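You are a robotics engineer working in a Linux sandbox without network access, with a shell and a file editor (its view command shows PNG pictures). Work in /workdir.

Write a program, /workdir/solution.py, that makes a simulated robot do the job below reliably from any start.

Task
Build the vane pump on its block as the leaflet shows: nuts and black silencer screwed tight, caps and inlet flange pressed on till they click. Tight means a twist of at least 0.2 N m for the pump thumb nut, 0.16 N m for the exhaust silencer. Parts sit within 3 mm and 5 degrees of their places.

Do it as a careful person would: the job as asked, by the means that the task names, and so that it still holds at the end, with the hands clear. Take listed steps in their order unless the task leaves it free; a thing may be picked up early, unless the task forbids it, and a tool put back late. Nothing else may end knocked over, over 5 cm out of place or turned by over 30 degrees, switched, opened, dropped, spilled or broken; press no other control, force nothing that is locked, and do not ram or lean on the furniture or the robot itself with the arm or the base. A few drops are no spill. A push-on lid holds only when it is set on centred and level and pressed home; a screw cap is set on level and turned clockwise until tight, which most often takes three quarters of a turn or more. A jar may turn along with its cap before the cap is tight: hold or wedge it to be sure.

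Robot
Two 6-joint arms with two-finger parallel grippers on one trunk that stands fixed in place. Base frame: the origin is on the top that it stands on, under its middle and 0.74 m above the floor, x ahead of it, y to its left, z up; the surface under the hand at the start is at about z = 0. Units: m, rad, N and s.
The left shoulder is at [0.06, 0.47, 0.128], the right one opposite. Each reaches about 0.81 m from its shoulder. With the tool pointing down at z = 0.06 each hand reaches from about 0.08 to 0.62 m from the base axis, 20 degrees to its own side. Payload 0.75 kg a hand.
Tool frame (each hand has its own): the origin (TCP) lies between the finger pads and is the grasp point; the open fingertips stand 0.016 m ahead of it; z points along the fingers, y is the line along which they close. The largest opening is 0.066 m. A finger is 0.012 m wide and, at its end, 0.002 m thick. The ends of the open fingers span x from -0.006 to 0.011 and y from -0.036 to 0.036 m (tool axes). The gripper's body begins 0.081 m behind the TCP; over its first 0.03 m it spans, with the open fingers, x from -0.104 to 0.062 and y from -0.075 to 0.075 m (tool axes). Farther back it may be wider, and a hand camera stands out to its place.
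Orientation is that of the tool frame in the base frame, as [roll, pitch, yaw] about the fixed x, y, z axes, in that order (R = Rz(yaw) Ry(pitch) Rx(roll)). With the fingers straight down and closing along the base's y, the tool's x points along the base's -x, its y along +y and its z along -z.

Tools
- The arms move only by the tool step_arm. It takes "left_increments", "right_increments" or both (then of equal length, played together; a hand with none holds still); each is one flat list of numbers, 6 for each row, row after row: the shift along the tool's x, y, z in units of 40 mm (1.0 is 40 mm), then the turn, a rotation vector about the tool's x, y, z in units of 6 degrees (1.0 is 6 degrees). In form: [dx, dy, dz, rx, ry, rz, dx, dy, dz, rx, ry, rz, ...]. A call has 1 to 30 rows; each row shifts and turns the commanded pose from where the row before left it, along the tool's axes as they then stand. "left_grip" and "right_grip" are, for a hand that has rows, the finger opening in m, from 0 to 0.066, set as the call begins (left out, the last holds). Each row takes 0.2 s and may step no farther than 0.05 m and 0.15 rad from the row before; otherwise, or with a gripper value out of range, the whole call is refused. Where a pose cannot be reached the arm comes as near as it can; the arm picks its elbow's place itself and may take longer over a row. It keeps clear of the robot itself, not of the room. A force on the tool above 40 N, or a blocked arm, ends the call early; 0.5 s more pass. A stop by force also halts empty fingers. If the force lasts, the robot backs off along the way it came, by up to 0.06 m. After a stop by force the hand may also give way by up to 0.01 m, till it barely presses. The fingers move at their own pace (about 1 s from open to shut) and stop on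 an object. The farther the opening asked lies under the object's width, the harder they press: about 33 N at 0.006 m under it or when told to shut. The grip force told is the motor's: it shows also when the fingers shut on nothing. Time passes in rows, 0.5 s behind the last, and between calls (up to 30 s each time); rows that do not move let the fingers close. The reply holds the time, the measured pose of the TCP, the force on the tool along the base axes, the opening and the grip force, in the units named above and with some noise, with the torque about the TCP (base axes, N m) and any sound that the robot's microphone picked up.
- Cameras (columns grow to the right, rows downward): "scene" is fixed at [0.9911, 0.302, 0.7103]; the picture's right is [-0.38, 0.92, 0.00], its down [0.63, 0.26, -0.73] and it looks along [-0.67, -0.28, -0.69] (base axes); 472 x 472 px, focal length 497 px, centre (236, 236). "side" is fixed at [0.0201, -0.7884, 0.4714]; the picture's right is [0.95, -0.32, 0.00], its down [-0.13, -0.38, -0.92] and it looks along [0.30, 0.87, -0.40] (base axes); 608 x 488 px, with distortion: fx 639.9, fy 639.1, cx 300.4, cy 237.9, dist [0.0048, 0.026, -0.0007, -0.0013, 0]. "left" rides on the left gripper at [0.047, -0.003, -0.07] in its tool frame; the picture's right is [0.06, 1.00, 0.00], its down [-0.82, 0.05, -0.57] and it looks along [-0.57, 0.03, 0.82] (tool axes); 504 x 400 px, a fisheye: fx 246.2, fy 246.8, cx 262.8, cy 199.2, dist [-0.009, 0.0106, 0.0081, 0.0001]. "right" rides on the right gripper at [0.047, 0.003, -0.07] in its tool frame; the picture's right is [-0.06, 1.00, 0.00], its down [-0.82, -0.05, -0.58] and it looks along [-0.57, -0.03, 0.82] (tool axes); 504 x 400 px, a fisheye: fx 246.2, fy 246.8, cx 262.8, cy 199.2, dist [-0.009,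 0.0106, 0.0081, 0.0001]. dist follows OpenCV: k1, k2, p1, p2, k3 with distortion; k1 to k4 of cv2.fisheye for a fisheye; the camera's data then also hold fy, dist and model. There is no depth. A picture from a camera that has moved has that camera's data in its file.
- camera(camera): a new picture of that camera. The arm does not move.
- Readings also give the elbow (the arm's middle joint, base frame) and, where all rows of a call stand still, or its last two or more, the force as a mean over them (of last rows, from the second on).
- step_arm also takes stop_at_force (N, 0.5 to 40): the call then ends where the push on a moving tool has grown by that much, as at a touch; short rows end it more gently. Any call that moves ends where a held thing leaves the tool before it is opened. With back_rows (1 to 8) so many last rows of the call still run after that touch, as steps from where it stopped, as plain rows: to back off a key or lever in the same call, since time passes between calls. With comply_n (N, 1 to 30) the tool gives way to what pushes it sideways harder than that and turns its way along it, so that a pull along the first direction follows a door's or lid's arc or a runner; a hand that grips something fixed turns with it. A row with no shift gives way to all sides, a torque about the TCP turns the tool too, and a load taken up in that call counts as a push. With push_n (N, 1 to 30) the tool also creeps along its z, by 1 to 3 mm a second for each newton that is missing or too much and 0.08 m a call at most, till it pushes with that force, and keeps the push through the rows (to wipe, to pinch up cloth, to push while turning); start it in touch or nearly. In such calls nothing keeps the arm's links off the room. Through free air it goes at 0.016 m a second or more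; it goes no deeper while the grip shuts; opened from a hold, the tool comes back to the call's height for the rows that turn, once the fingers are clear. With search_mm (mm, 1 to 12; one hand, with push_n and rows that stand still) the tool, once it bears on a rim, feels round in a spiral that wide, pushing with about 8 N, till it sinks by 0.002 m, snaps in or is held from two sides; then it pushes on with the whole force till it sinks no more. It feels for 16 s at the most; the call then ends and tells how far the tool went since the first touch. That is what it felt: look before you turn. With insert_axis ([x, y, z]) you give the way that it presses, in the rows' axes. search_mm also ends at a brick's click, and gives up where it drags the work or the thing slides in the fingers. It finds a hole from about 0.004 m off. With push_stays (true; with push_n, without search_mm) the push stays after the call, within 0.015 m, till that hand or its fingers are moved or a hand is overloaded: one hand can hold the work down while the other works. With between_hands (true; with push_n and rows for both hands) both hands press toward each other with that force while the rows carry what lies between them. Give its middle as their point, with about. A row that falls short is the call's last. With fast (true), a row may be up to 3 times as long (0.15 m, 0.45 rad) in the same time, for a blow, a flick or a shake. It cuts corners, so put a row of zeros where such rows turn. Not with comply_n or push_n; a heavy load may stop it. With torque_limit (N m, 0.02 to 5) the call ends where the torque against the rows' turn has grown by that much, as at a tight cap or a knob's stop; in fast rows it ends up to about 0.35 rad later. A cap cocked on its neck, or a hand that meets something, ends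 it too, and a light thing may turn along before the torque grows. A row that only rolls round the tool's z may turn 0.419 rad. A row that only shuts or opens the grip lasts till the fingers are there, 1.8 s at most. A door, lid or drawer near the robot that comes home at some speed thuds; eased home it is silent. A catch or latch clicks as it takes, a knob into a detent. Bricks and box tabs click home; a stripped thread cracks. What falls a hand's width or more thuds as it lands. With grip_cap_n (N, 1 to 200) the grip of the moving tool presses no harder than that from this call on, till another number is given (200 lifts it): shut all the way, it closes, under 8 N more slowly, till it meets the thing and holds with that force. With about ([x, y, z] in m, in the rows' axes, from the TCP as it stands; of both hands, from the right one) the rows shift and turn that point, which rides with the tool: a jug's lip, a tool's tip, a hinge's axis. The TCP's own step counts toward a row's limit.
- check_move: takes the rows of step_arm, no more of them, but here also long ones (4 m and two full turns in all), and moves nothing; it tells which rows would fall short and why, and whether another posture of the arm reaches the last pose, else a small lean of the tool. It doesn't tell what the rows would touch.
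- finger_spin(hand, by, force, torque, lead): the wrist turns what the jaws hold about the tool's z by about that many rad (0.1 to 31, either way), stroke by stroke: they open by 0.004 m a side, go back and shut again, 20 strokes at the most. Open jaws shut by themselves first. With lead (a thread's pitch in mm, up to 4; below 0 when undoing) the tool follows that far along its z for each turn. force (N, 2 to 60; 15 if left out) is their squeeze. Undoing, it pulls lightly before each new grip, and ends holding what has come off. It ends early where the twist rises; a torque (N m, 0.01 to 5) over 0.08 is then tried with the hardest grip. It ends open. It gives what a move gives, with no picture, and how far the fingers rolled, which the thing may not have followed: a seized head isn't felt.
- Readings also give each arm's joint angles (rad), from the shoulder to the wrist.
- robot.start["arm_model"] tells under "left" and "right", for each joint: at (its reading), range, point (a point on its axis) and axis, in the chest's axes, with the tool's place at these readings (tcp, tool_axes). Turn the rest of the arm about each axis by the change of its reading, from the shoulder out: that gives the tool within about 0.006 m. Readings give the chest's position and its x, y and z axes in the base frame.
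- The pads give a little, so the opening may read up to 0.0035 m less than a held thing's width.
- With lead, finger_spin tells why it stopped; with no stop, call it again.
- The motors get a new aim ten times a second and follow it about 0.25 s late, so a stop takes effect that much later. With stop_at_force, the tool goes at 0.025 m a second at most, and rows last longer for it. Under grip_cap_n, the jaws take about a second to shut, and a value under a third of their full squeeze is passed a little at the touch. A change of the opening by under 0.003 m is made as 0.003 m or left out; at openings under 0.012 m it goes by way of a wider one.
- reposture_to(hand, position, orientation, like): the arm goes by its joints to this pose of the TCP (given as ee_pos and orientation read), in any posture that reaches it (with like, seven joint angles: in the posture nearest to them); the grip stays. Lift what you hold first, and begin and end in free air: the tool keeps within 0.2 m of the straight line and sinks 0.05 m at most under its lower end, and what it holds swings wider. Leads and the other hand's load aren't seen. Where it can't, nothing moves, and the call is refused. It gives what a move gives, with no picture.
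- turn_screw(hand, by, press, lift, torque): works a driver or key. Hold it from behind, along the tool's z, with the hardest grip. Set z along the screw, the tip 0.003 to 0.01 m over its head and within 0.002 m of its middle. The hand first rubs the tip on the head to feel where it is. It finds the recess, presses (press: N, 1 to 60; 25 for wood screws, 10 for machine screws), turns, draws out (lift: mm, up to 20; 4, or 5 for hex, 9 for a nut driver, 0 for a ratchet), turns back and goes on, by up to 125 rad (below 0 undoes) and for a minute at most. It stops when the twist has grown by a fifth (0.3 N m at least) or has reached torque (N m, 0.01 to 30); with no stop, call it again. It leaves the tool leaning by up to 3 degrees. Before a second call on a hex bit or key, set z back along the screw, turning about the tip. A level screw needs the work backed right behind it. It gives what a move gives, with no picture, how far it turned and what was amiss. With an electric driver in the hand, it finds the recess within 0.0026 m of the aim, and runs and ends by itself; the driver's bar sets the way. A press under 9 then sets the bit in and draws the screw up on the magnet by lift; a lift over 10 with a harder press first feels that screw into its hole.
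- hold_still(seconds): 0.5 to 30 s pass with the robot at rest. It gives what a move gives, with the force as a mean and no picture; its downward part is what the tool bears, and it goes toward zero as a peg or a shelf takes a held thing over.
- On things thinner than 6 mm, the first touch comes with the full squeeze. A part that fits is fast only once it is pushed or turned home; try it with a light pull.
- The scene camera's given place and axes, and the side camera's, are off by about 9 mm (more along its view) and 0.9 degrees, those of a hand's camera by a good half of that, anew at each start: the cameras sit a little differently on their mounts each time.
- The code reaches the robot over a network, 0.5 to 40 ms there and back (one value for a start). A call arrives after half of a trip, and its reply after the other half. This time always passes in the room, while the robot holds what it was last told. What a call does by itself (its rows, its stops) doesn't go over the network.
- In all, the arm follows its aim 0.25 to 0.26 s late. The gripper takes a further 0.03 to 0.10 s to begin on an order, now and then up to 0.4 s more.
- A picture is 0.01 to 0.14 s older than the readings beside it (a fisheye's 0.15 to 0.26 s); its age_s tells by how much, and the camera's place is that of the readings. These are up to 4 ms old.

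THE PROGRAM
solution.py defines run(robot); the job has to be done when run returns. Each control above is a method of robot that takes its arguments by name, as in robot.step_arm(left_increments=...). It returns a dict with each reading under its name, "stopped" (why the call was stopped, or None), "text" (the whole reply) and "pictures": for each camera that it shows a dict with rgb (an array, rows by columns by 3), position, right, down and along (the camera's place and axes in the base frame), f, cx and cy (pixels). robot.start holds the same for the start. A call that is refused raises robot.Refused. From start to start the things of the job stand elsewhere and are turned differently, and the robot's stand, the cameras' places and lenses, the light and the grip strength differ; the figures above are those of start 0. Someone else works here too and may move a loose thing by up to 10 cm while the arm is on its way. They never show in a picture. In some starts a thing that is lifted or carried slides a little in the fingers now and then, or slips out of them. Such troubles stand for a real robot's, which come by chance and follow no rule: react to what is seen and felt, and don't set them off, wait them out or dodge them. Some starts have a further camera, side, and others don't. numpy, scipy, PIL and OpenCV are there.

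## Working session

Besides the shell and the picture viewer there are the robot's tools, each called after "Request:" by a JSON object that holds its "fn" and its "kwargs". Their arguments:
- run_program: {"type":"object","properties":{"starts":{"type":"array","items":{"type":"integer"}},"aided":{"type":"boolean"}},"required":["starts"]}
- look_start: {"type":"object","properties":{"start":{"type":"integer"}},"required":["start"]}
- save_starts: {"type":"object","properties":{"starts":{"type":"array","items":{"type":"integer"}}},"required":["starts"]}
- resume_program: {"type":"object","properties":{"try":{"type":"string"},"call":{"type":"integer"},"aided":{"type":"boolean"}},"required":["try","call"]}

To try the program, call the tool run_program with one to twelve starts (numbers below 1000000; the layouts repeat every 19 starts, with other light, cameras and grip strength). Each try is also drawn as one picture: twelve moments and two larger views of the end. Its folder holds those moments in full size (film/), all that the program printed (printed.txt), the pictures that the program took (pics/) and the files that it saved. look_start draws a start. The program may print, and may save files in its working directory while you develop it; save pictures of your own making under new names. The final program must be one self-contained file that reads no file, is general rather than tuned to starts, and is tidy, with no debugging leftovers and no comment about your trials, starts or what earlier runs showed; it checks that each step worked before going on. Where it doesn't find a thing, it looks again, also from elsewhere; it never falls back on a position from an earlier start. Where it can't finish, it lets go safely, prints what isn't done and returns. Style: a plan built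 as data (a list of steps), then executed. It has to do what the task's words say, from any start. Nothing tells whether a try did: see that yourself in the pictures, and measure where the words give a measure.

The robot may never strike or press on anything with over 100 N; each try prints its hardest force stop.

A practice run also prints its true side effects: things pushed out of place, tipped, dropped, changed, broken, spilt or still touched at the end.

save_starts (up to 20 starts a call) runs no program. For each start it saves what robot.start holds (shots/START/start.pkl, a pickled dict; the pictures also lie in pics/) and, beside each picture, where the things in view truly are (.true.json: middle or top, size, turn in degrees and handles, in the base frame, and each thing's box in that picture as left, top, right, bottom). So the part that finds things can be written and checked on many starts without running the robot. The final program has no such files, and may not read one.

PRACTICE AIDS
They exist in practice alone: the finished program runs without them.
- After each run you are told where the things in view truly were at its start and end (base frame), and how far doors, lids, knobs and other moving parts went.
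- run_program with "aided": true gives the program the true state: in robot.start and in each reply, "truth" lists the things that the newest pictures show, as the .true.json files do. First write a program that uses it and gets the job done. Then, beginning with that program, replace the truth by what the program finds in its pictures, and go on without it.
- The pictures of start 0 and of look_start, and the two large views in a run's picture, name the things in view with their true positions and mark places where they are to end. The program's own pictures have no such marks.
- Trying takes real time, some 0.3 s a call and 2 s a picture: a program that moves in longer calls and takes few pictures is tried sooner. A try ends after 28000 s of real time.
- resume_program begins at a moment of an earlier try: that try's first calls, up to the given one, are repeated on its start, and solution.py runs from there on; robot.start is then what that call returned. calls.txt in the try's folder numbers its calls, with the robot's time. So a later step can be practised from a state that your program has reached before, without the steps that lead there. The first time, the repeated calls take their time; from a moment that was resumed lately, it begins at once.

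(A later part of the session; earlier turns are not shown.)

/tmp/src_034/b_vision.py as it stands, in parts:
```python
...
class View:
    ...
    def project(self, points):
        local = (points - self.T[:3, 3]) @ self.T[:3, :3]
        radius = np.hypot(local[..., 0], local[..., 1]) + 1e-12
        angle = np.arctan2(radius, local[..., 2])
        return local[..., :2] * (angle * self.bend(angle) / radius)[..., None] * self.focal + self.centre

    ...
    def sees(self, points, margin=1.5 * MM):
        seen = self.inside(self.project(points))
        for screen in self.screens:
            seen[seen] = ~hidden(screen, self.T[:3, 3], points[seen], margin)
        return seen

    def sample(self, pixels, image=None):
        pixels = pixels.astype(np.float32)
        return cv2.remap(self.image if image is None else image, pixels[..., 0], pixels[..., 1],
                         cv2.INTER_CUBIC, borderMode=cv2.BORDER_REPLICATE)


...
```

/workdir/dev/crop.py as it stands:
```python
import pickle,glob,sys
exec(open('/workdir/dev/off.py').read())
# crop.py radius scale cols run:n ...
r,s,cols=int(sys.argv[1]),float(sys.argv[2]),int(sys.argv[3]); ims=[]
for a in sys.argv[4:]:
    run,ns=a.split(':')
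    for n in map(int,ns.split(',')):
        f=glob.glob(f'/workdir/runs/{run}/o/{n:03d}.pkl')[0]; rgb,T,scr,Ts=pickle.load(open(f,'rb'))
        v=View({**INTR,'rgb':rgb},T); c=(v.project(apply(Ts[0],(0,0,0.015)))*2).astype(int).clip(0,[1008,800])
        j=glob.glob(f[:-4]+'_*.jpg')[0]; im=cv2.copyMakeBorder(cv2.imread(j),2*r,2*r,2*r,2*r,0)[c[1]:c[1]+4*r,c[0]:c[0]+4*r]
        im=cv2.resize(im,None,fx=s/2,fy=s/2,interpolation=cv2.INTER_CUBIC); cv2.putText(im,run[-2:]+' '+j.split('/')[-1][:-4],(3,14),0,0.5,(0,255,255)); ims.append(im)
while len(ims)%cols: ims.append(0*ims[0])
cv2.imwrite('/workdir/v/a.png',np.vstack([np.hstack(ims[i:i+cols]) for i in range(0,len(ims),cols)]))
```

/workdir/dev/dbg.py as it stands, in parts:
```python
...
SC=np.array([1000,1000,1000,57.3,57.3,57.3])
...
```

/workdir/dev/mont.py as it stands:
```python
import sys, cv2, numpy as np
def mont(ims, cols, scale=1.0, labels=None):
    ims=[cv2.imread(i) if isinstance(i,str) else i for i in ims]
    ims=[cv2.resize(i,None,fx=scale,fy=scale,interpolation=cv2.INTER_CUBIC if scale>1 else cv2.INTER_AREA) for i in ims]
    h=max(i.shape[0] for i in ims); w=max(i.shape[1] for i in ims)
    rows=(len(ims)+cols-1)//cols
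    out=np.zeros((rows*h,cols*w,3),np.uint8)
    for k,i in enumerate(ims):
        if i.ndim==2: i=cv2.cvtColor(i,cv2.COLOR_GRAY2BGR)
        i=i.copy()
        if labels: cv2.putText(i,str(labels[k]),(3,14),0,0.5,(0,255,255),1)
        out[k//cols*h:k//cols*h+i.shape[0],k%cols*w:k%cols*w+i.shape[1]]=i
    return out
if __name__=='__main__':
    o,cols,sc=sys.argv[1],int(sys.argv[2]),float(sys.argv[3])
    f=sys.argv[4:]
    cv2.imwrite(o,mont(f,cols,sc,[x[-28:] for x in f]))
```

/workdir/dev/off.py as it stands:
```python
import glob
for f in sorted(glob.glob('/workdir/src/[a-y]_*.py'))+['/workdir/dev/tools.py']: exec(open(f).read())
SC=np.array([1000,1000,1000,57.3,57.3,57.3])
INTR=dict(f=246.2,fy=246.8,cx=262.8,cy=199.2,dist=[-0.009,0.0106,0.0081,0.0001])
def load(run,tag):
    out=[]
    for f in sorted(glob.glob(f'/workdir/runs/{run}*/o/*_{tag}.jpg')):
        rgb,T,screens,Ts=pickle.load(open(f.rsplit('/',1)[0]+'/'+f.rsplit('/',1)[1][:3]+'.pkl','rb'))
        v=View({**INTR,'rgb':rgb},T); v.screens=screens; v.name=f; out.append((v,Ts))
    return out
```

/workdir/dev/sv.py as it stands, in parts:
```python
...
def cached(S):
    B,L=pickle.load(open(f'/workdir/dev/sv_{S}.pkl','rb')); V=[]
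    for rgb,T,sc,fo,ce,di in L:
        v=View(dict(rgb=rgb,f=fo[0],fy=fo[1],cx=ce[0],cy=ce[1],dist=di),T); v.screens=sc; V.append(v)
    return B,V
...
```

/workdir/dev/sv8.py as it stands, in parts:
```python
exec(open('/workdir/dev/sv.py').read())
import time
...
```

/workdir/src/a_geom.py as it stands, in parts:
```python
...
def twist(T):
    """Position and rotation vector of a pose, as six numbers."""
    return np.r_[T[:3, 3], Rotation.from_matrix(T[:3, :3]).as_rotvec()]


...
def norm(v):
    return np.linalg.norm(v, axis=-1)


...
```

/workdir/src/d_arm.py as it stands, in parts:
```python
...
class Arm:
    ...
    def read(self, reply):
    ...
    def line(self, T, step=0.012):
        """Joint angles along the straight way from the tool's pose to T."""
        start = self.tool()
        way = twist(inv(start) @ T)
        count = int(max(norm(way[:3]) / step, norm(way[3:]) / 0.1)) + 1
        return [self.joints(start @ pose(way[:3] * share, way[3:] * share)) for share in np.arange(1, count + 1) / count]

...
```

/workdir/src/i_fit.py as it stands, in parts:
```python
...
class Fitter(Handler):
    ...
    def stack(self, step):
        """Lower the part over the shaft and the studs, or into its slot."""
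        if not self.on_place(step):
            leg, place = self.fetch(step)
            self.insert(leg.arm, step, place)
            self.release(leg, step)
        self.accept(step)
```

View /workdir/v/a.png

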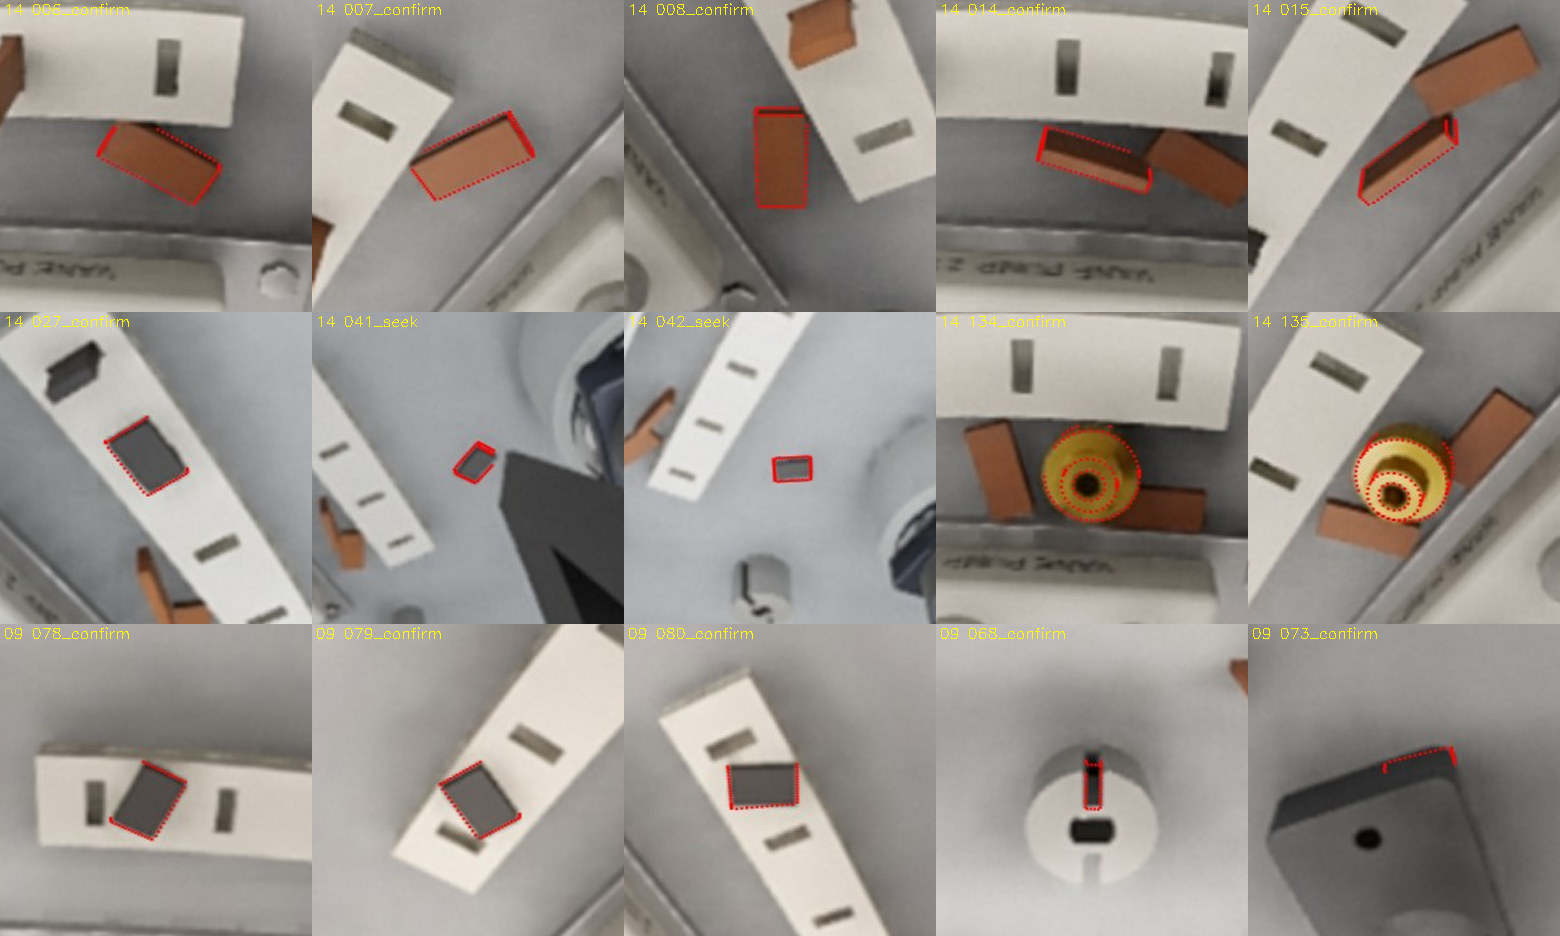

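```bash
cd /workdir; grep -l "left the tool" runs/*/trace.txt; for f in $(grep -l "left the tool" runs/03[0-4]*/trace.txt runs/02*/trace.txt); do echo == $f; grep -E "=====|STOP.*left the|route|seek" $f | grep -B2 -A2 "STOP.*left the" | cut -c1-220; done; grep -v -E "settle|CHECKPOINT|held|refit|TRUTH|REPLY \S+ None" runs/035_start214/trace.txt | cut -c1-200 | tail -n +154
```

```text
runs/026_start0/trace.txt
runs/030_start0/trace.txt
runs/031_start0/trace.txt
runs/034_start209/trace.txt
runs/034_start213/trace.txt
runs/035_start209/trace.txt
== runs/030_start0/trace.txt
[395] route pump thumb nut ['right 15/15 (0.1,0.7) [0.39 0.01]']
[726] STOP stopped in row 2 (right hand): the held thing left the tool; the comma [ 7.2 11.   4.7] [ 0.97  0.68  0.88 -0.05  1.26  0.1 ]
== runs/031_start0/trace.txt
[715] route pump thumb nut ['left 0/0 (0.0,0.2) [0.4  0.09]']
[748] ===== tighten pump thumb nut None
[844] STOP stopped in row 2 (left hand): the held thing left the tool; the comman [ 8.3 -9.5  6.6] [0.86 0.55 1.11 0.03 1.58 0.81]
[924] ===== start exhaust silencer None
[924] route exhaust silencer ['right 23/23 (0.7,0.2) [ 0.21 -0.07]', 'right 45/45 (0.8,0.8) [ 0.22 -0.16]', 'right 0/0 (0.0,0.0) [ 0.32 -0.  ]']
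== runs/034_start209/trace.txt
[1155] ===== 15 press the inlet flange 2224.6
[1155] route inlet flange ['left 0/0 (0.0,0.0) [0.32 0.1 ]']
[1170] STOP stopped in row 6 (left hand): the held thing left the tool; the commanded pose is now the  [ 0.6 -2.   2.3] [ 0.88 -0.06  1.8   0.01  1.42 -0.1 ]
[1175] seek inlet flange 0.6822211877239018 [184.18 151.04  29.88  -0.01 179.99  -0.22]
== runs/034_start213/trace.txt
[570] ===== 11 screw the pump thumb nut 1095.9
[570] route pump thumb nut ['left 0/0 (0.1,0.1) [0.34 0.15]']
[582] STOP stopped in row 6 (left hand): the held thing left the tool; the commanded pose is now the  [ 3.9 -2.   1.5] [ 0.53  0.26  1.38 -0.03  1.46 -1.16]
[590] seek pump thumb nut 0.6001280998541257 [472.7  156.91  12.59 -23.79  87.71  23.8 ]
[591] route pump thumb nut ['left 22/23 (0.5,0.3) [ 0.21 -0.04]', 'right 52/37 (1.2,0.6) [ 0.22 -0.04]', 'left 0/0 (0.0,0.1) [0.34 0.15]']
== runs/026_start0/trace.txt
[395] route pump thumb nut ['right 0/0 (0.1,0.1) [ 0.22 -0.16]']
[409] STOP stopped in row 6 (right hand): the held thing left the tool; the comma [-2.5 -2.3 -2.6] [ 0.68  0.22  1.44 -0.03  1.48  0.06]
[1267] route shaft cap ['right 37/52 (0.6,1.7) [ 0.32 -0.2 ]', 'right 4/4 (0.1,0.2) [0.29 0.01]']
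[1272] MOVED
[1272] TROUBLE the shaft cap couldn't be brought
[1273] route shaft cap ['right 52/37 (1.3,0.7) [ 0.32 -0.2 ]', 'right 4/4 (0.1,0.2) [0.29 0.01]']
[1285] seek shaft cap 2 0.75 [ 221.31 -139.99   10.36] [243, 244]
[1294] confirm shaft cap 3 0.59 32 [ 221.82 -139.94   10.87] [-1.  0. -0.] [245, 246, 247]
[1294] MOVED
[1294] route shaft cap ['right 53/37 (1.5,0.7) [ 0.32 -0.2 ]', 'right 4/4 (0.1,0.2) [0.29 0.01]']
[1305] seek shaft cap 2 0.77 [ 221.46 -140.32   10.13] [250, 251]
[1314] confirm shaft cap 3 0.6 32 [ 220.86 -139.94   10.92] [-1.  0. -0.] [252, 253, 254]
[1314] MOVED
[1314] route shaft cap ['right 53/37 (1.5,0.7) [ 0.32 -0.2 ]', 'right 4/4 (0.1,0.2) [0.29 0.01]']
[1325] seek shaft cap 2 0.74 [ 221.21 -140.35   10.35] [257, 258]
[1334] confirm shaft cap 3 0.6 33 [ 221.76 -139.81   10.98] [-1.  0.  0.] [259, 260, 261]
[1334] MOVED
[1334] route shaft cap ['right 52/37 (1.4,0.7) [ 0.32 -0.2 ]', 'right 4/4 (0.1,0.2) [0.29 0.01]']
[1345] seek shaft cap 2 0.76 [ 221.22 -139.93   10.38] [264, 265]
[1354] confirm shaft cap 3 0.56 41 [ 221.61 -140.35   10.81] [-1.  0. -0.] [266, 267, 268]
[1354] MOVED
[1354] route shaft cap ['right 38/52 (0.6,1.7) [ 0.32 -0.2 ]', 'right 4/4 (0.1,0.2) [0.29 0.01]']
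[1359] MOVED
[1359] route shaft cap ['right 52/37 (1.3,0.7) [ 0.32 -0.2 ]', 'right 4/4 (0.1,0.2) [0.29 0.01]']
[1371] seek shaft cap 2 0.77 [ 221.36 -140.06   10.39] [272, 273]
[1380] confirm shaft cap 3 0.58 42 [ 221.49 -140.13   11.01] [-1.  0.  0.] [274, 275, 276]
[1380] MOVED
[1380] route shaft cap ['right 37/52 (0.6,1.7) [ 0.32 -0.2 ]', 'right 4/4 (0.1,0.2) [0.29 0.01]']
[1385] MOVED
[1385] route shaft cap ['right 52/37 (1.3,0.7) [ 0.32 -0.2 ]', 'right 4/4 (0.1,0.2) [0.29 0.01]']
[1397] seek shaft cap 2 0.75 [ 221.21 -139.77   10.13] [280, 281]
[1406] confirm shaft cap 3 0.58 42 [ 221.73 -140.     10.94] [-1. -0.  0.] [282, 283, 284]
[1406] MOVED
[1406] route shaft cap ['right 37/52 (0.6,1.7) [ 0.32 -0.2 ]', 'right 4/4 (0.1,0.2) [0.29 0.01]']
[1411] MOVED
[1411] TROUBLE the shaft cap couldn't be brought
[1412] route shaft cap ['right 52/37 (1.3,0.7) [ 0.32 -0.2 ]', 'right 4/4 (0.1,0.2) [0.29 0.01]']
[1424] seek shaft cap 2 0.76 [ 221.04 -141.35   10.42] [288, 289]
[1433] confirm shaft cap 3 0.6 32 [ 221.23 -140.34   10.98] [-1.  0. -0.] [290, 291, 292]
[1433] MOVED
[1433] route shaft cap ['right 53/37 (1.5,0.7) [ 0.32 -0.2 ]', 'right 4/4 (0.1,0.2) [0.29 0.01]']
[1444] seek shaft cap 2 0.73 [ 221.4  -140.24   10.48] [295, 296]
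[1453] confirm shaft cap 3 0.59 32 [ 221.36 -140.2    10.92] [-1.  0. -0.] [297, 298, 299]
[1453] MOVED
[1453] route shaft cap ['right 53/37 (1.5,0.7) [ 0.32 -0.2 ]', 'right 4/4 (0.1,0.2) [0.29 0.01]']
[1457] MOVED
[1457] route shaft cap ['right 38/52 (0.6,1.7) [ 0.32 -0.2 ]', 'right 4/4 (0.1,0.2) [0.29 0.01]']
[1479] route shaft cap ['right 4/4 (0.1,0.2) [0.29 0.01]']
[1484] MOVED
[1484] route shaft cap ['right 4/4 (0.1,0.2) [0.29 0.01]']
[1508] ===== press the ballast cap 4761.1
[1519] DROP from [ 317.13 -145.07  115.  ]
[1522] TROUBLE the ballast cap isn't between the fingers
[1530] seek ballast cap 2 0.77 [ 318.9  -146.75    8.73] [313, 314]
[1539] confirm ballast cap 3 0.73 42 [ 319.24 -146.09    8.74] [ 0. -0.  1.] [315, 316, 317]
[1540] route ballast cap ['right 0/0 (0.0,0.2) [0.22 0.  ]']
[1564] ===== press the inlet flange 4878.4
[1577] DROP from [177.4  107.84 151.98]
[1580] TROUBLE the inlet flange isn't between the fingers
[1586] seek inlet flange 2 0.61 [186.57 135.22  12.68] [325, 326]
[1595] confirm inlet flange 3 0.56 56 [187.08 134.67  12.95] [-0.99 -0.    0.17] [327, 328, 329]
[1596] route inlet flange ['left 43/37 (0.8,0.5) [0.26 0.26]', 'left 0/0 (0.0,0.0) [0.22 0.05]']
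[1619] route inlet flange ['left 0/0 (0.0,0.0) [0.22 0.05]']
[1640] ===== stack the dividing plate 5066.3
[1652] DROP from [381.57 378.06 171.72]
[1655] TROUBLE the dividing plate isn't between the fingers
[1661] seek dividing plate 2 0.8 [381.31 378.11   5.37] [341, 342]
[1670] confirm dividing plate 3 0.84 216 [381.73 378.16   6.22] [-0.01  0.01  1.  ] [343, 344, 345]
[1671] route dividing plate ['left 1/0 (0.1,0.0) [0.29 0.  ]']
[1693] ===== stack the short stator 5184.0
[1707] DROP from [ 167.93 -245.3   109.78]
[1710] TROUBLE the short stator isn't between the fingers
[1718] seek short stator 2 0.85 [ 168.05 -246.88    9.48] [353, 354]
[1727] confirm short stator 3 0.75 239 [ 168.1  -246.08   10.45] [0.01 0.01 1.  ] [355, 356, 357]
[1728] route short stator ['right 1/0 (0.2,0.0) [0.29 0.  ]']
[1753] ===== stack the tall rotor 5340.4
[1765] DROP from [ 62.07 123.55 139.51]
[1768] TROUBLE the tall rotor isn't between the fingers
[1776] seek tall rotor 2 0.75 [ 64.84 115.99  15.14] [365, 366]
[1785] confirm tall rotor 3 0.79 142 [ 64.74 115.61  15.77] [-0.  0.  1.] [367, 368, 369]
[1786] route tall rotor ['left 4/4 (0.1,0.2) [0.29 0.01]']
[1808] ===== stack the short rotor 5476.1
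[1820] DROP from [398.48  25.67 141.58]
[1823] TROUBLE the short rotor isn't between the fingers
[1830] seek short rotor 2 0.76 [407.15   6.28  10.77] [377, 378]
[1839] confirm short rotor 3 0.78 131 [407.58   6.17  10.99] [-0.  0.  1.] [379, 380, 381]
[1840] route short rotor ['left 8/8 (0.1,0.1) [0.29 0.01]']
```

```bash
cd /workdir; awk -F'[][]' '$2>=1145 && $2<=1250' runs/035_start214/trace.txt | grep -E 'refit|MOVED|confirm' | cut -c1-200; awk -F'[][]' '$2>=540 && $2<=660' runs/035_start209/trace.txt | grep -E 'refit|MOVED|confirm' | cut -c1-200;  awk -F'[][]' '$2>=940 && $2<=975 || $2>=1303 && $2<1320' runs/035_start209/trace.txt | grep -v 'REPLY \S* None' | cut -c1-200; awk -F'[][]' '$2>=1066 && $2<=1090' runs/035_start214/trace.txt | grep -E 'refit|MOVED|confirm|held' | cut -c1-200
```

```text
[1150] refit shaft cap 0.78 1.0 [-0.39 -0.71 -2.45 -0.03 -0.01 -0.  ] 205
[1152] refit shaft cap 0.83 1.0 [-0.44  0.78 -1.02 -0.05 -0.09 -0.  ] 206
[1174] refit shaft cap 0.81 0.99 [   0.82   -0.35   19.03 -126.88  126.88   -0.22] 209
[1174] MOVED
[1179] refit shaft cap 0.62 1.0 [ 0.38 -0.88  0.06  0.02  0.21 -0.  ] 210
[1181] refit shaft cap 0.76 1.0 [ 0.02 -0.19  1.27  0.02  0.3  -0.  ] 211
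[1195] confirm shaft cap 3 0.54 39 [ 221.3  -139.91   11.11] [-1. -0.  0.] [214, 215, 216]
[1195] MOVED
[1200] refit shaft cap 0.79 0.98 [  -0.44    0.24   17.29 -179.34   -0.      0.49] 217
[1200] MOVED
[1205] refit shaft cap 0.64 1.0 [-0.74  0.25  0.12  0.34 -0.13 -0.  ] 218
[1207] refit shaft cap 0.74 1.0 [-0.17 -0.02  1.18  0.2  -0.24 -0.  ] 219
[1221] confirm shaft cap 3 0.6 32 [ 221.54 -140.21   10.69] [-1.  0. -0.] [222, 223, 224]
[1221] MOVED
[1225] refit shaft cap 0.6 1.0 [-0.99 -0.19 -0.69 -0.46 -0.17 -0.  ] 225
[1227] refit shaft cap 0.72 0.98 [-0.91 -0.2   1.93  0.03 -0.24  0.  ] 226
[1241] confirm shaft cap 3 0.58 42 [ 221.61 -140.47   10.83] [-1.  0. -0.] [229, 230, 231]
[1241] MOVED
[1246] refit shaft cap 0.73 0.98 [ -0.9    0.85  17.03 179.94  -0.    -0.31] 232
[1246] MOVED
[551] refit pump thumb nut 0.65 0.72 [ 0.96 -1.59  0.24  0.22  0.17 -0.18] 114
[553] refit pump thumb nut 0.79 1.0 [-0.7  -0.57  0.43 -0.01 -0.03  0.02] 115
[569] confirm pump thumb nut 3 0.73 57 [ 378.97 -159.79   12.6 ] [-0.83  0.    0.56] [118, 119, 120]
[569] MOVED
[576] refit pump thumb nut 0.73 0.75 [-0.34 -1.74  0.25 -0.36  0.05  0.23] 121
[578] refit pump thumb nut 0.82 1.0 [ 1.86  0.05 -0.4  -0.01  0.03  0.01] 122
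[594] confirm pump thumb nut 3 0.73 57 [ 379.34 -159.27   12.6 ] [-0.83  0.    0.56] [125, 126, 127]
[594] MOVED
[601] refit pump thumb nut 0.76 0.59 [ 0.39 -1.09  0.29 -0.64  0.04  0.41] 128
[603] refit pump thumb nut 0.8 1.0 [ 0.7   0.39 -0.75  0.    0.01 -0.  ] 129
[619] confirm pump thumb nut 3 0.74 58 [ 379.04 -159.61   12.59] [-0.83  0.    0.56] [132, 133, 134]
[619] MOVED
[626] refit pump thumb nut 0.74 0.58 [ 0.14 -1.74 -0.31 -0.68  0.05  0.44] 135
[628] refit pump thumb nut 0.76 1.0 [-0.37 -0.22 -0.59  0.03 -0.01 -0.01] 136
[644] confirm pump thumb nut 3 0.75 59 [ 379.   -159.73   12.83] [-0.83 -0.    0.56] [139, 140, 141]
[644] MOVED
[651] refit pump thumb nut 0.73 0.8 [-0.71 -1.48 -0.07 -0.03  0.05  0.03] 142
[653] refit pump thumb nut 0.82 1.0 [ 2.09 -0.56 -0.23  0.08  0.03 -0.04] 143
[943] TRUTH [(None, None)]
[943] CHECKPOINT
[943] ===== press the inlet flange 2376.3
[946] refit inlet flange 0.72 1.0 [ 1.23 -0.38 -0.28 -0.15 -0.11  0.  ] 201
[948] refit inlet flange 0.42 0.97 [-0.49 -0.33  0.85  0.11  0.06 -0.  ] 202
[951] settle 2 [ 0.48  0.05 -0.01]
[953] REPLY step_arm stopped in row 9 (left hand): the held thing left the tool; the commanded pose is now the measured one {"left joints allow a turn about the tool's z of": [2.967, -3.142], 'stopped
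[953] STOP stopped in row 9 (left hand): the held thing left the tool; the commanded pose is now the  [ 0.6 -2.3  0.6] [ 0.88  0.06  2.05 -0.    1.05 -0.08]
[954] TROUBLE the inlet flange isn't between the fingers
[962] seek inlet flange 2 0.73 [271.65 212.39  14.92] [203, 204]
[971] confirm inlet flange 3 0.74 65 [271.4  212.42  16.4 ] [-0.  0.  1.] [205, 206, 207]
[975] refit inlet flange 0.75 0.96 [-0.02  0.19 -0.94  0.01  0.02 -0.  ] 208
[1303] TRUTH [(None, None)]
[1303] CHECKPOINT
[1303] ===== stack the short rotor 3283.2
[1306] refit short rotor 0.81 0.99 [ 1.42 -1.11  0.53  0.05  0.02  0.08] 272
[1308] refit short rotor 0.79 0.99 [-0.43  0.43 -0.92 -0.    0.07 -0.14] 273
[1310] settle 1 [ 0.15  0.23 -1.12]
[1312] REPLY step_arm stopped in row 11 (left hand): the held thing left the tool; the commanded pose is now the measured one {"left joints allow a turn about the tool's z of": [2.967, -3.142], 'stopp
[1312] STOP stopped in row 11 (left hand): the held thing left the tool; the commanded pose is now the [-5.6 16.4 -2.5] [ 1.25  0.81  0.93  0.03  1.17 -0.07]
[1313] TROUBLE the short rotor isn't between the fingers
[1076] refit exhaust silencer 0.01 0.98 [-0.7   0.26 -0.   -0.   -0.01 -0.  ] 187
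[1090] confirm exhaust silencer 3 0.81 109 [ 284.14 -219.14   21.72] [ 0. -0.  1.] [190, 191, 192]
[1090] MOVED
```

```bash
cd /workdir; python3 dev/crop.py 45 3.4 5 035_start214:202,203,204,205,206,209,210,211,214,215,216,217 035_start209:115,118,225
```

```text
(no output)
```

View /workdir/v/a.png

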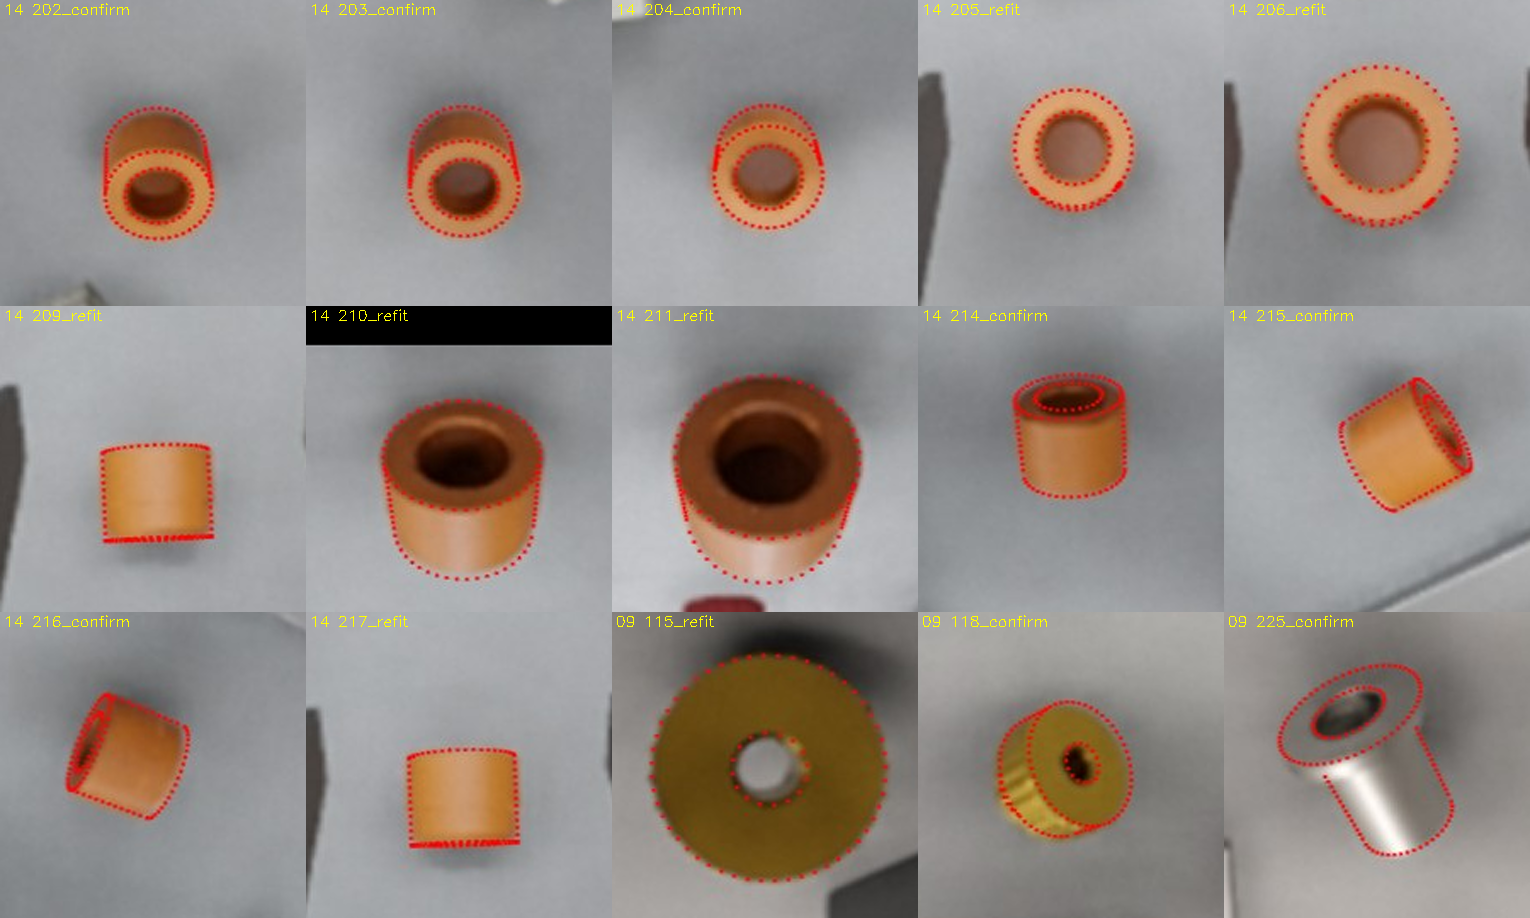

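```bash
cd /workdir; cd runs/035_start214; python3 -c "
import cv2,glob,numpy as np
ims=[cv2.resize(cv2.imread(glob.glob(f'o/{n:03d}_*.jpg')[0]),(504,400),interpolation=cv2.INTER_AREA) for n in (76,78,81,84,127,129)]
cv2.imwrite('/workdir/v/a.png',np.vstack([np.hstack(ims[:3]),np.hstack(ims[3:])]))"; ls film pics | head -20
```

```text
film:
00_0s.png
01_138s.png
02_576s.png
03_1023s.png
04_1464s.png
05_2298s.png
06_3400s.png
07_4007s.png
08_4761s.png
09_5066s.png
10_5476s.png
11_5608s.png

pics:
000_left.json
000_left.png
000_right.json
000_right.png
000_scene.json
```

View /workdir/v/a.png

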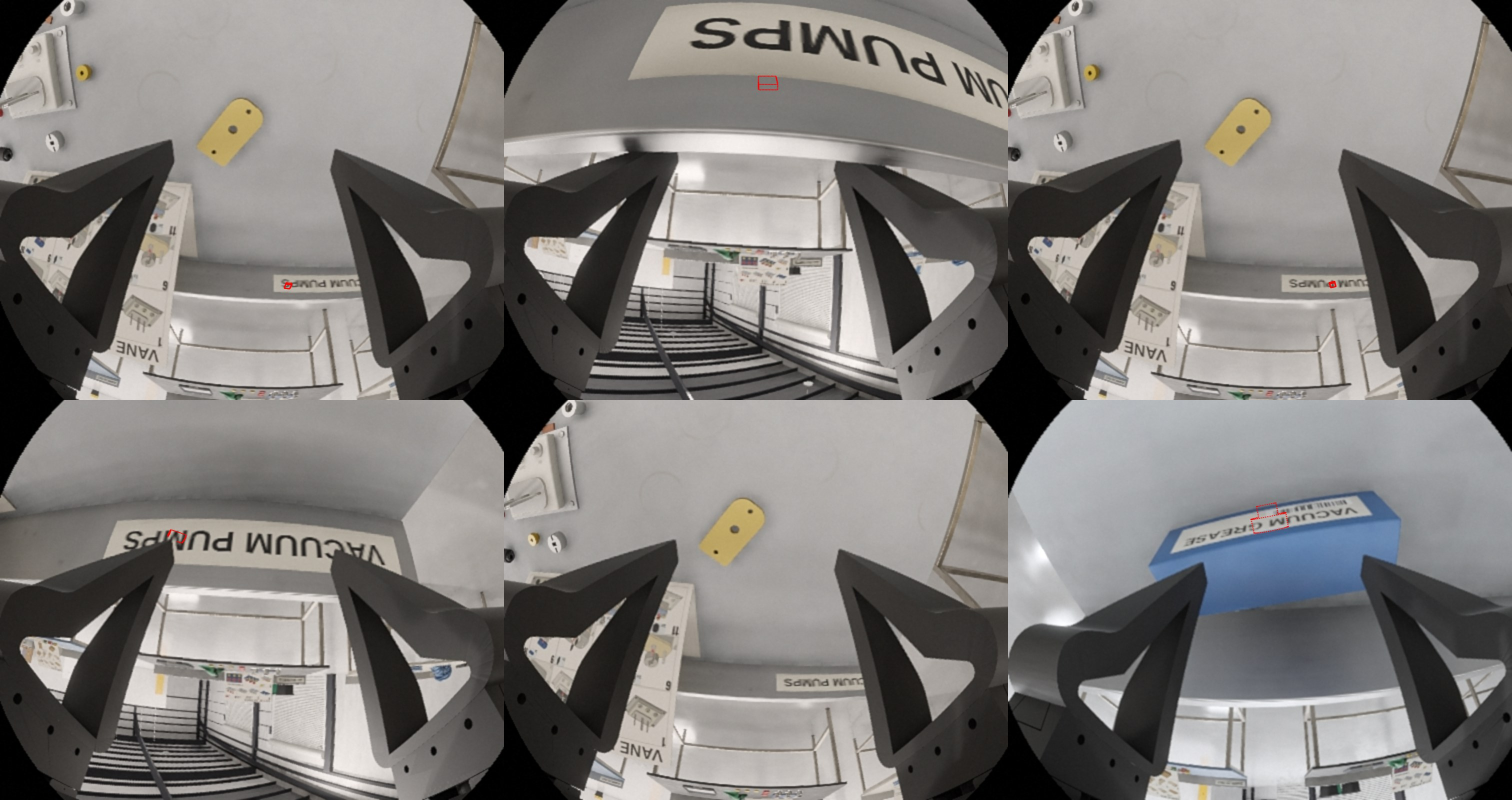

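```bash
cd /workdir; cat dev/sv.py; cat dev/tools.py | head -60; ls shots | head -30; ls shots/$(ls shots | head -1) shots/$(ls shots | head -1)/pics
```

```text
exec(open('/workdir/dev/off.py').read())
from lay import layout,rack
class Mock:
    def __init__(s,start): s.start=start
def survey(S):
    start,log=pickle.load(open(glob.glob(f'/workdir/runs/*_start{S}/survey.pkl')[0],'rb'))
    return Mock(start),log
def cached(S):
    B,L=pickle.load(open(f'/workdir/dev/sv_{S}.pkl','rb')); V=[]
    for rgb,T,sc,fo,ce,di in L:
        v=View(dict(rgb=rgb,f=fo[0],fy=fo[1],cx=ce[0],cy=ce[1],dist=di),T); v.screens=sc; V.append(v)
    return B,V
def kinds(): return {k.name:k for k in globals().values() if isinstance(k,Kind)}
def true_parts(S):
    out=[]
    for t in layout(S%19):
        k=kinds()[t['name']]; c=t['centre']
        if 'vane' in k.name: continue
        if k is SILENCER: T=shift(*c)@turn_z(t['yaw']*DEG)@turn_y(-np.pi/2)@shift(z=-0.02)
        else: T=shift(c[0],c[1])@turn_z((t['yaw']+90)*DEG)
        out.append((k,T))
    return out
import pickle,sys,glob
sys.path.insert(0,'/workdir/dev')
from mont import mont
np.set_printoptions(precision=3,suppress=True,linewidth=170)
def given(pic):
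    T=np.eye(4); T[:3,:3]=Rotation.from_matrix(np.array([pic['right'],pic['down'],pic['along']]).T).as_matrix(); T[:3,3]=pic['position']; return T
def readT(r,s):
    T=np.eye(4); T[:3,:3]=Rotation.from_euler('xyz',r[s+'_orientation']).as_matrix(); T[:3,3]=r[s+'_ee_pos']; return T
def overlay(view,items,scale=3,crop=None,pad=15):
    im=cv2.resize(view.rgb[:,:,::-1],None,fx=scale,fy=scale,interpolation=cv2.INTER_CUBIC); allp=[]
    for k,(shape,T) in enumerate(items):
        pts,tg,piece,w,seen=visible_edges(shape,apply(inv(T),view.T[:3,3]))
        P=apply(T,pts[seen]); P=P[view.sees(P)]
        uv=view.project(P); allp.append(uv)
        for u in (uv+0.5)*scale-0.5: cv2.circle(im,(int(u[0]*16),int(u[1]*16)),10,[(0,0,255),(0,255,0),(255,0,255),(255,255,0)][k%4],-1,cv2.LINE_AA,4)
    if crop=='auto':
        a=np.concatenate(allp)
        if len(a)==0: return im
        lo=np.maximum(a.min(0)-pad,0).astype(int); hi=(a.max(0)+pad).astype(int); crop=(*lo,*hi)
    if crop: im=im[crop[1]*scale:crop[3]*scale,crop[0]*scale:crop[2]*scale]
    return im
def pics(run): return [l for l in pickle.load(open(f'/workdir/runs/{run}/log.pkl','rb')) if l[0]=='pic']
class DView(View):
    "offline view: fingers masked by darkness"
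    def __init__(s,pic,T):
        super().__init__(pic,T)
        d=(cv2.GaussianBlur(s.rgb.max(2),(0,0),1)<0.45*np.percentile(s.rgb.max(2),70)).astype(np.uint8)
        d=cv2.morphologyEx(d,cv2.MORPH_OPEN,np.ones((5,5),np.uint8))
        n,lab,st,_=cv2.connectedComponentsWithStats(d)
        big=np.isin(lab,[i for i in range(1,n) if st[i,4]>7000]).astype(np.uint8)
        s.mask=cv2.dilate(big,np.ones((11,11),np.uint8))
    def sees(s,pts,margin=1.5*MM):
        ok=super().sees(pts,margin); uv=s.project(pts[ok]).astype(int); ok[ok]=s.mask[uv[:,1],uv[:,0]]==0
        return ok
def bundle(make,d,keys,views,Ts,spread,reaches=(4,3,2,2,2),dprior=3.0,guess=None):
    d=dict(d); Ts=list(Ts); nk=len(keys); guess=guess or list(Ts)
    for reach in reaches:
        shape=make(d); alts=[make({**d,k:d[k]+1e-4}) for k in keys]
        data=[]
        for v,T in zip(views,Ts):
            e=Edges(v,shape,T,reach+1); eye=apply(inv(T),v.T[:3,3])
            if not e.count: data.append(None); continue
            cols=[]
            for a in alts:
                pts=np.concatenate([r[0] for pr in a for r in pr.lines(eye)])
                n0=sum(len(r[0]) for pr in shape for r in pr.lines(eye)) if not cols else n0
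                if len(pts)!=n0: cols.append(np.zeros(len(e.index))); continue
                cols.append(np.clip(((v.project(apply(T,pts[e.index]))-e.pixels)*e.normals).sum(1)/1e-4,-20,20))
            data.append((np.c_[e.mean(np.array(cols).T),e.rates],e.weight,*e.peaks()))
        x=np.zeros(nk+6*len(views))
        for width in np.geomspace(0.6*reach,max(0.2*reach,0.5),8):
            H=np.diag(np.r_[np.full(nk,dprior**-2.),np.tile(np.array(spread)**-2.,len(views))]); b=np.zeros(len(x)); rs=[]
            for i,D in enumerate(data):
                if D is None: continue
                J,w,place,credit=D; ix=np.r_[:nk,nk+6*i:nk+6*i+6]
                b[ix[nk:]]-=twist(inv(guess[i])@Ts[i])*np.array(spread)**-2.
                r=place-(J@x[ix])[:,None]; m=credit*np.exp(-0.5*(r/width)**2)
                bel=w[:,None]*m*credit/(m.sum(1,keepdims=True)+0.1)/(0.4+width)**2
                H[np.ix_(ix,ix)]+=(J.T*bel.sum(1))@J; b[ix]+=J.T@(bel*place).sum(1); rs.append((m.max(1)*w).sum()/w.sum())
            x=np.linalg.solve(H,b)
0
1
10
11
12
13
14
15
16
17
18
2
3
4
5
6
7
8
9
shots/0:
pics
start.pkl

shots/0/pics:
000_left.json
000_left.png
000_left.true.json
000_right.json
000_right.png
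000_right.true.json
000_scene.json
000_scene.png
000_scene.true.json
000_side.json
000_side.png
000_side.true.json
```

```bash
cd /workdir; cat > dev/wall.py <<'E'
exec(open('/workdir/dev/sv.py').read())
ims=[]
for S in map(int,sys.argv[1:]):
    B,V=cached(S); print(S%19,twist(B)*SC)
    xs=np.arange(0.95,-0.25,-0.003); ys=np.arange(0.85,-0.85,-0.003)
    P=np.stack([*np.meshgrid(xs,ys,indexing='ij'),np.zeros((len(xs),len(ys)))],-1)
    best=np.full(P.shape[:2],9.0); out=np.zeros((*P.shape[:2],3),np.float32)
    for v in V[:20]:
        d=norm(P-v.T[:3,3]); ok=v.sees(P.reshape(-1,3),0.004).reshape(d.shape)&(d<best)
        out[ok]=v.sample(v.project(P))[ok]; best[ok]=d[ok]
    im=out[:,:,::-1].clip(0,255).astype(np.uint8).copy()
    for x in np.arange(0,0.91,0.1): cv2.line(im,(0,int((0.95-x)/0.003)),(12,int((0.95-x)/0.003)),(0,0,255)); cv2.putText(im,f'{x:.1f}',(14,int((0.95-x)/0.003)+4),0,0.35,(0,0,255))
    r=int((0.95-B[0,3]-0.43)/0.003); cv2.line(im,(200,r),(230,r),(0,255,0))
    cv2.putText(im,str(S%19),(60,390),0,0.7,(0,255,255),2); ims.append(im)
while len(ims)%3: ims.append(0*ims[0])
cv2.imwrite('/workdir/v/a.png',np.vstack([np.hstack(ims[i:i+3]) for i in range(0,len(ims),3)]))
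E
python3 dev/wall.py 100 101 102 103 104 105 106 107 108
```

```text
5 [260.805   1.455   0.      0.      0.     -0.03 ]
6 [303.469  53.32    0.      0.      0.      0.864]
7 [364.925  51.36    0.      0.      0.      0.196]
8 [364.413  49.381   0.      0.      0.      0.198]
9 [354.732 -49.954   0.      0.      0.      0.121]
10 [311.372 -99.109   0.      0.      0.     -0.147]
11 [365.831 -49.284   0.      0.      0.      0.252]
12 [261.314  99.224   0.      0.      0.     -0.05 ]
13 [307.268   0.635   0.      0.      0.      0.397]
```

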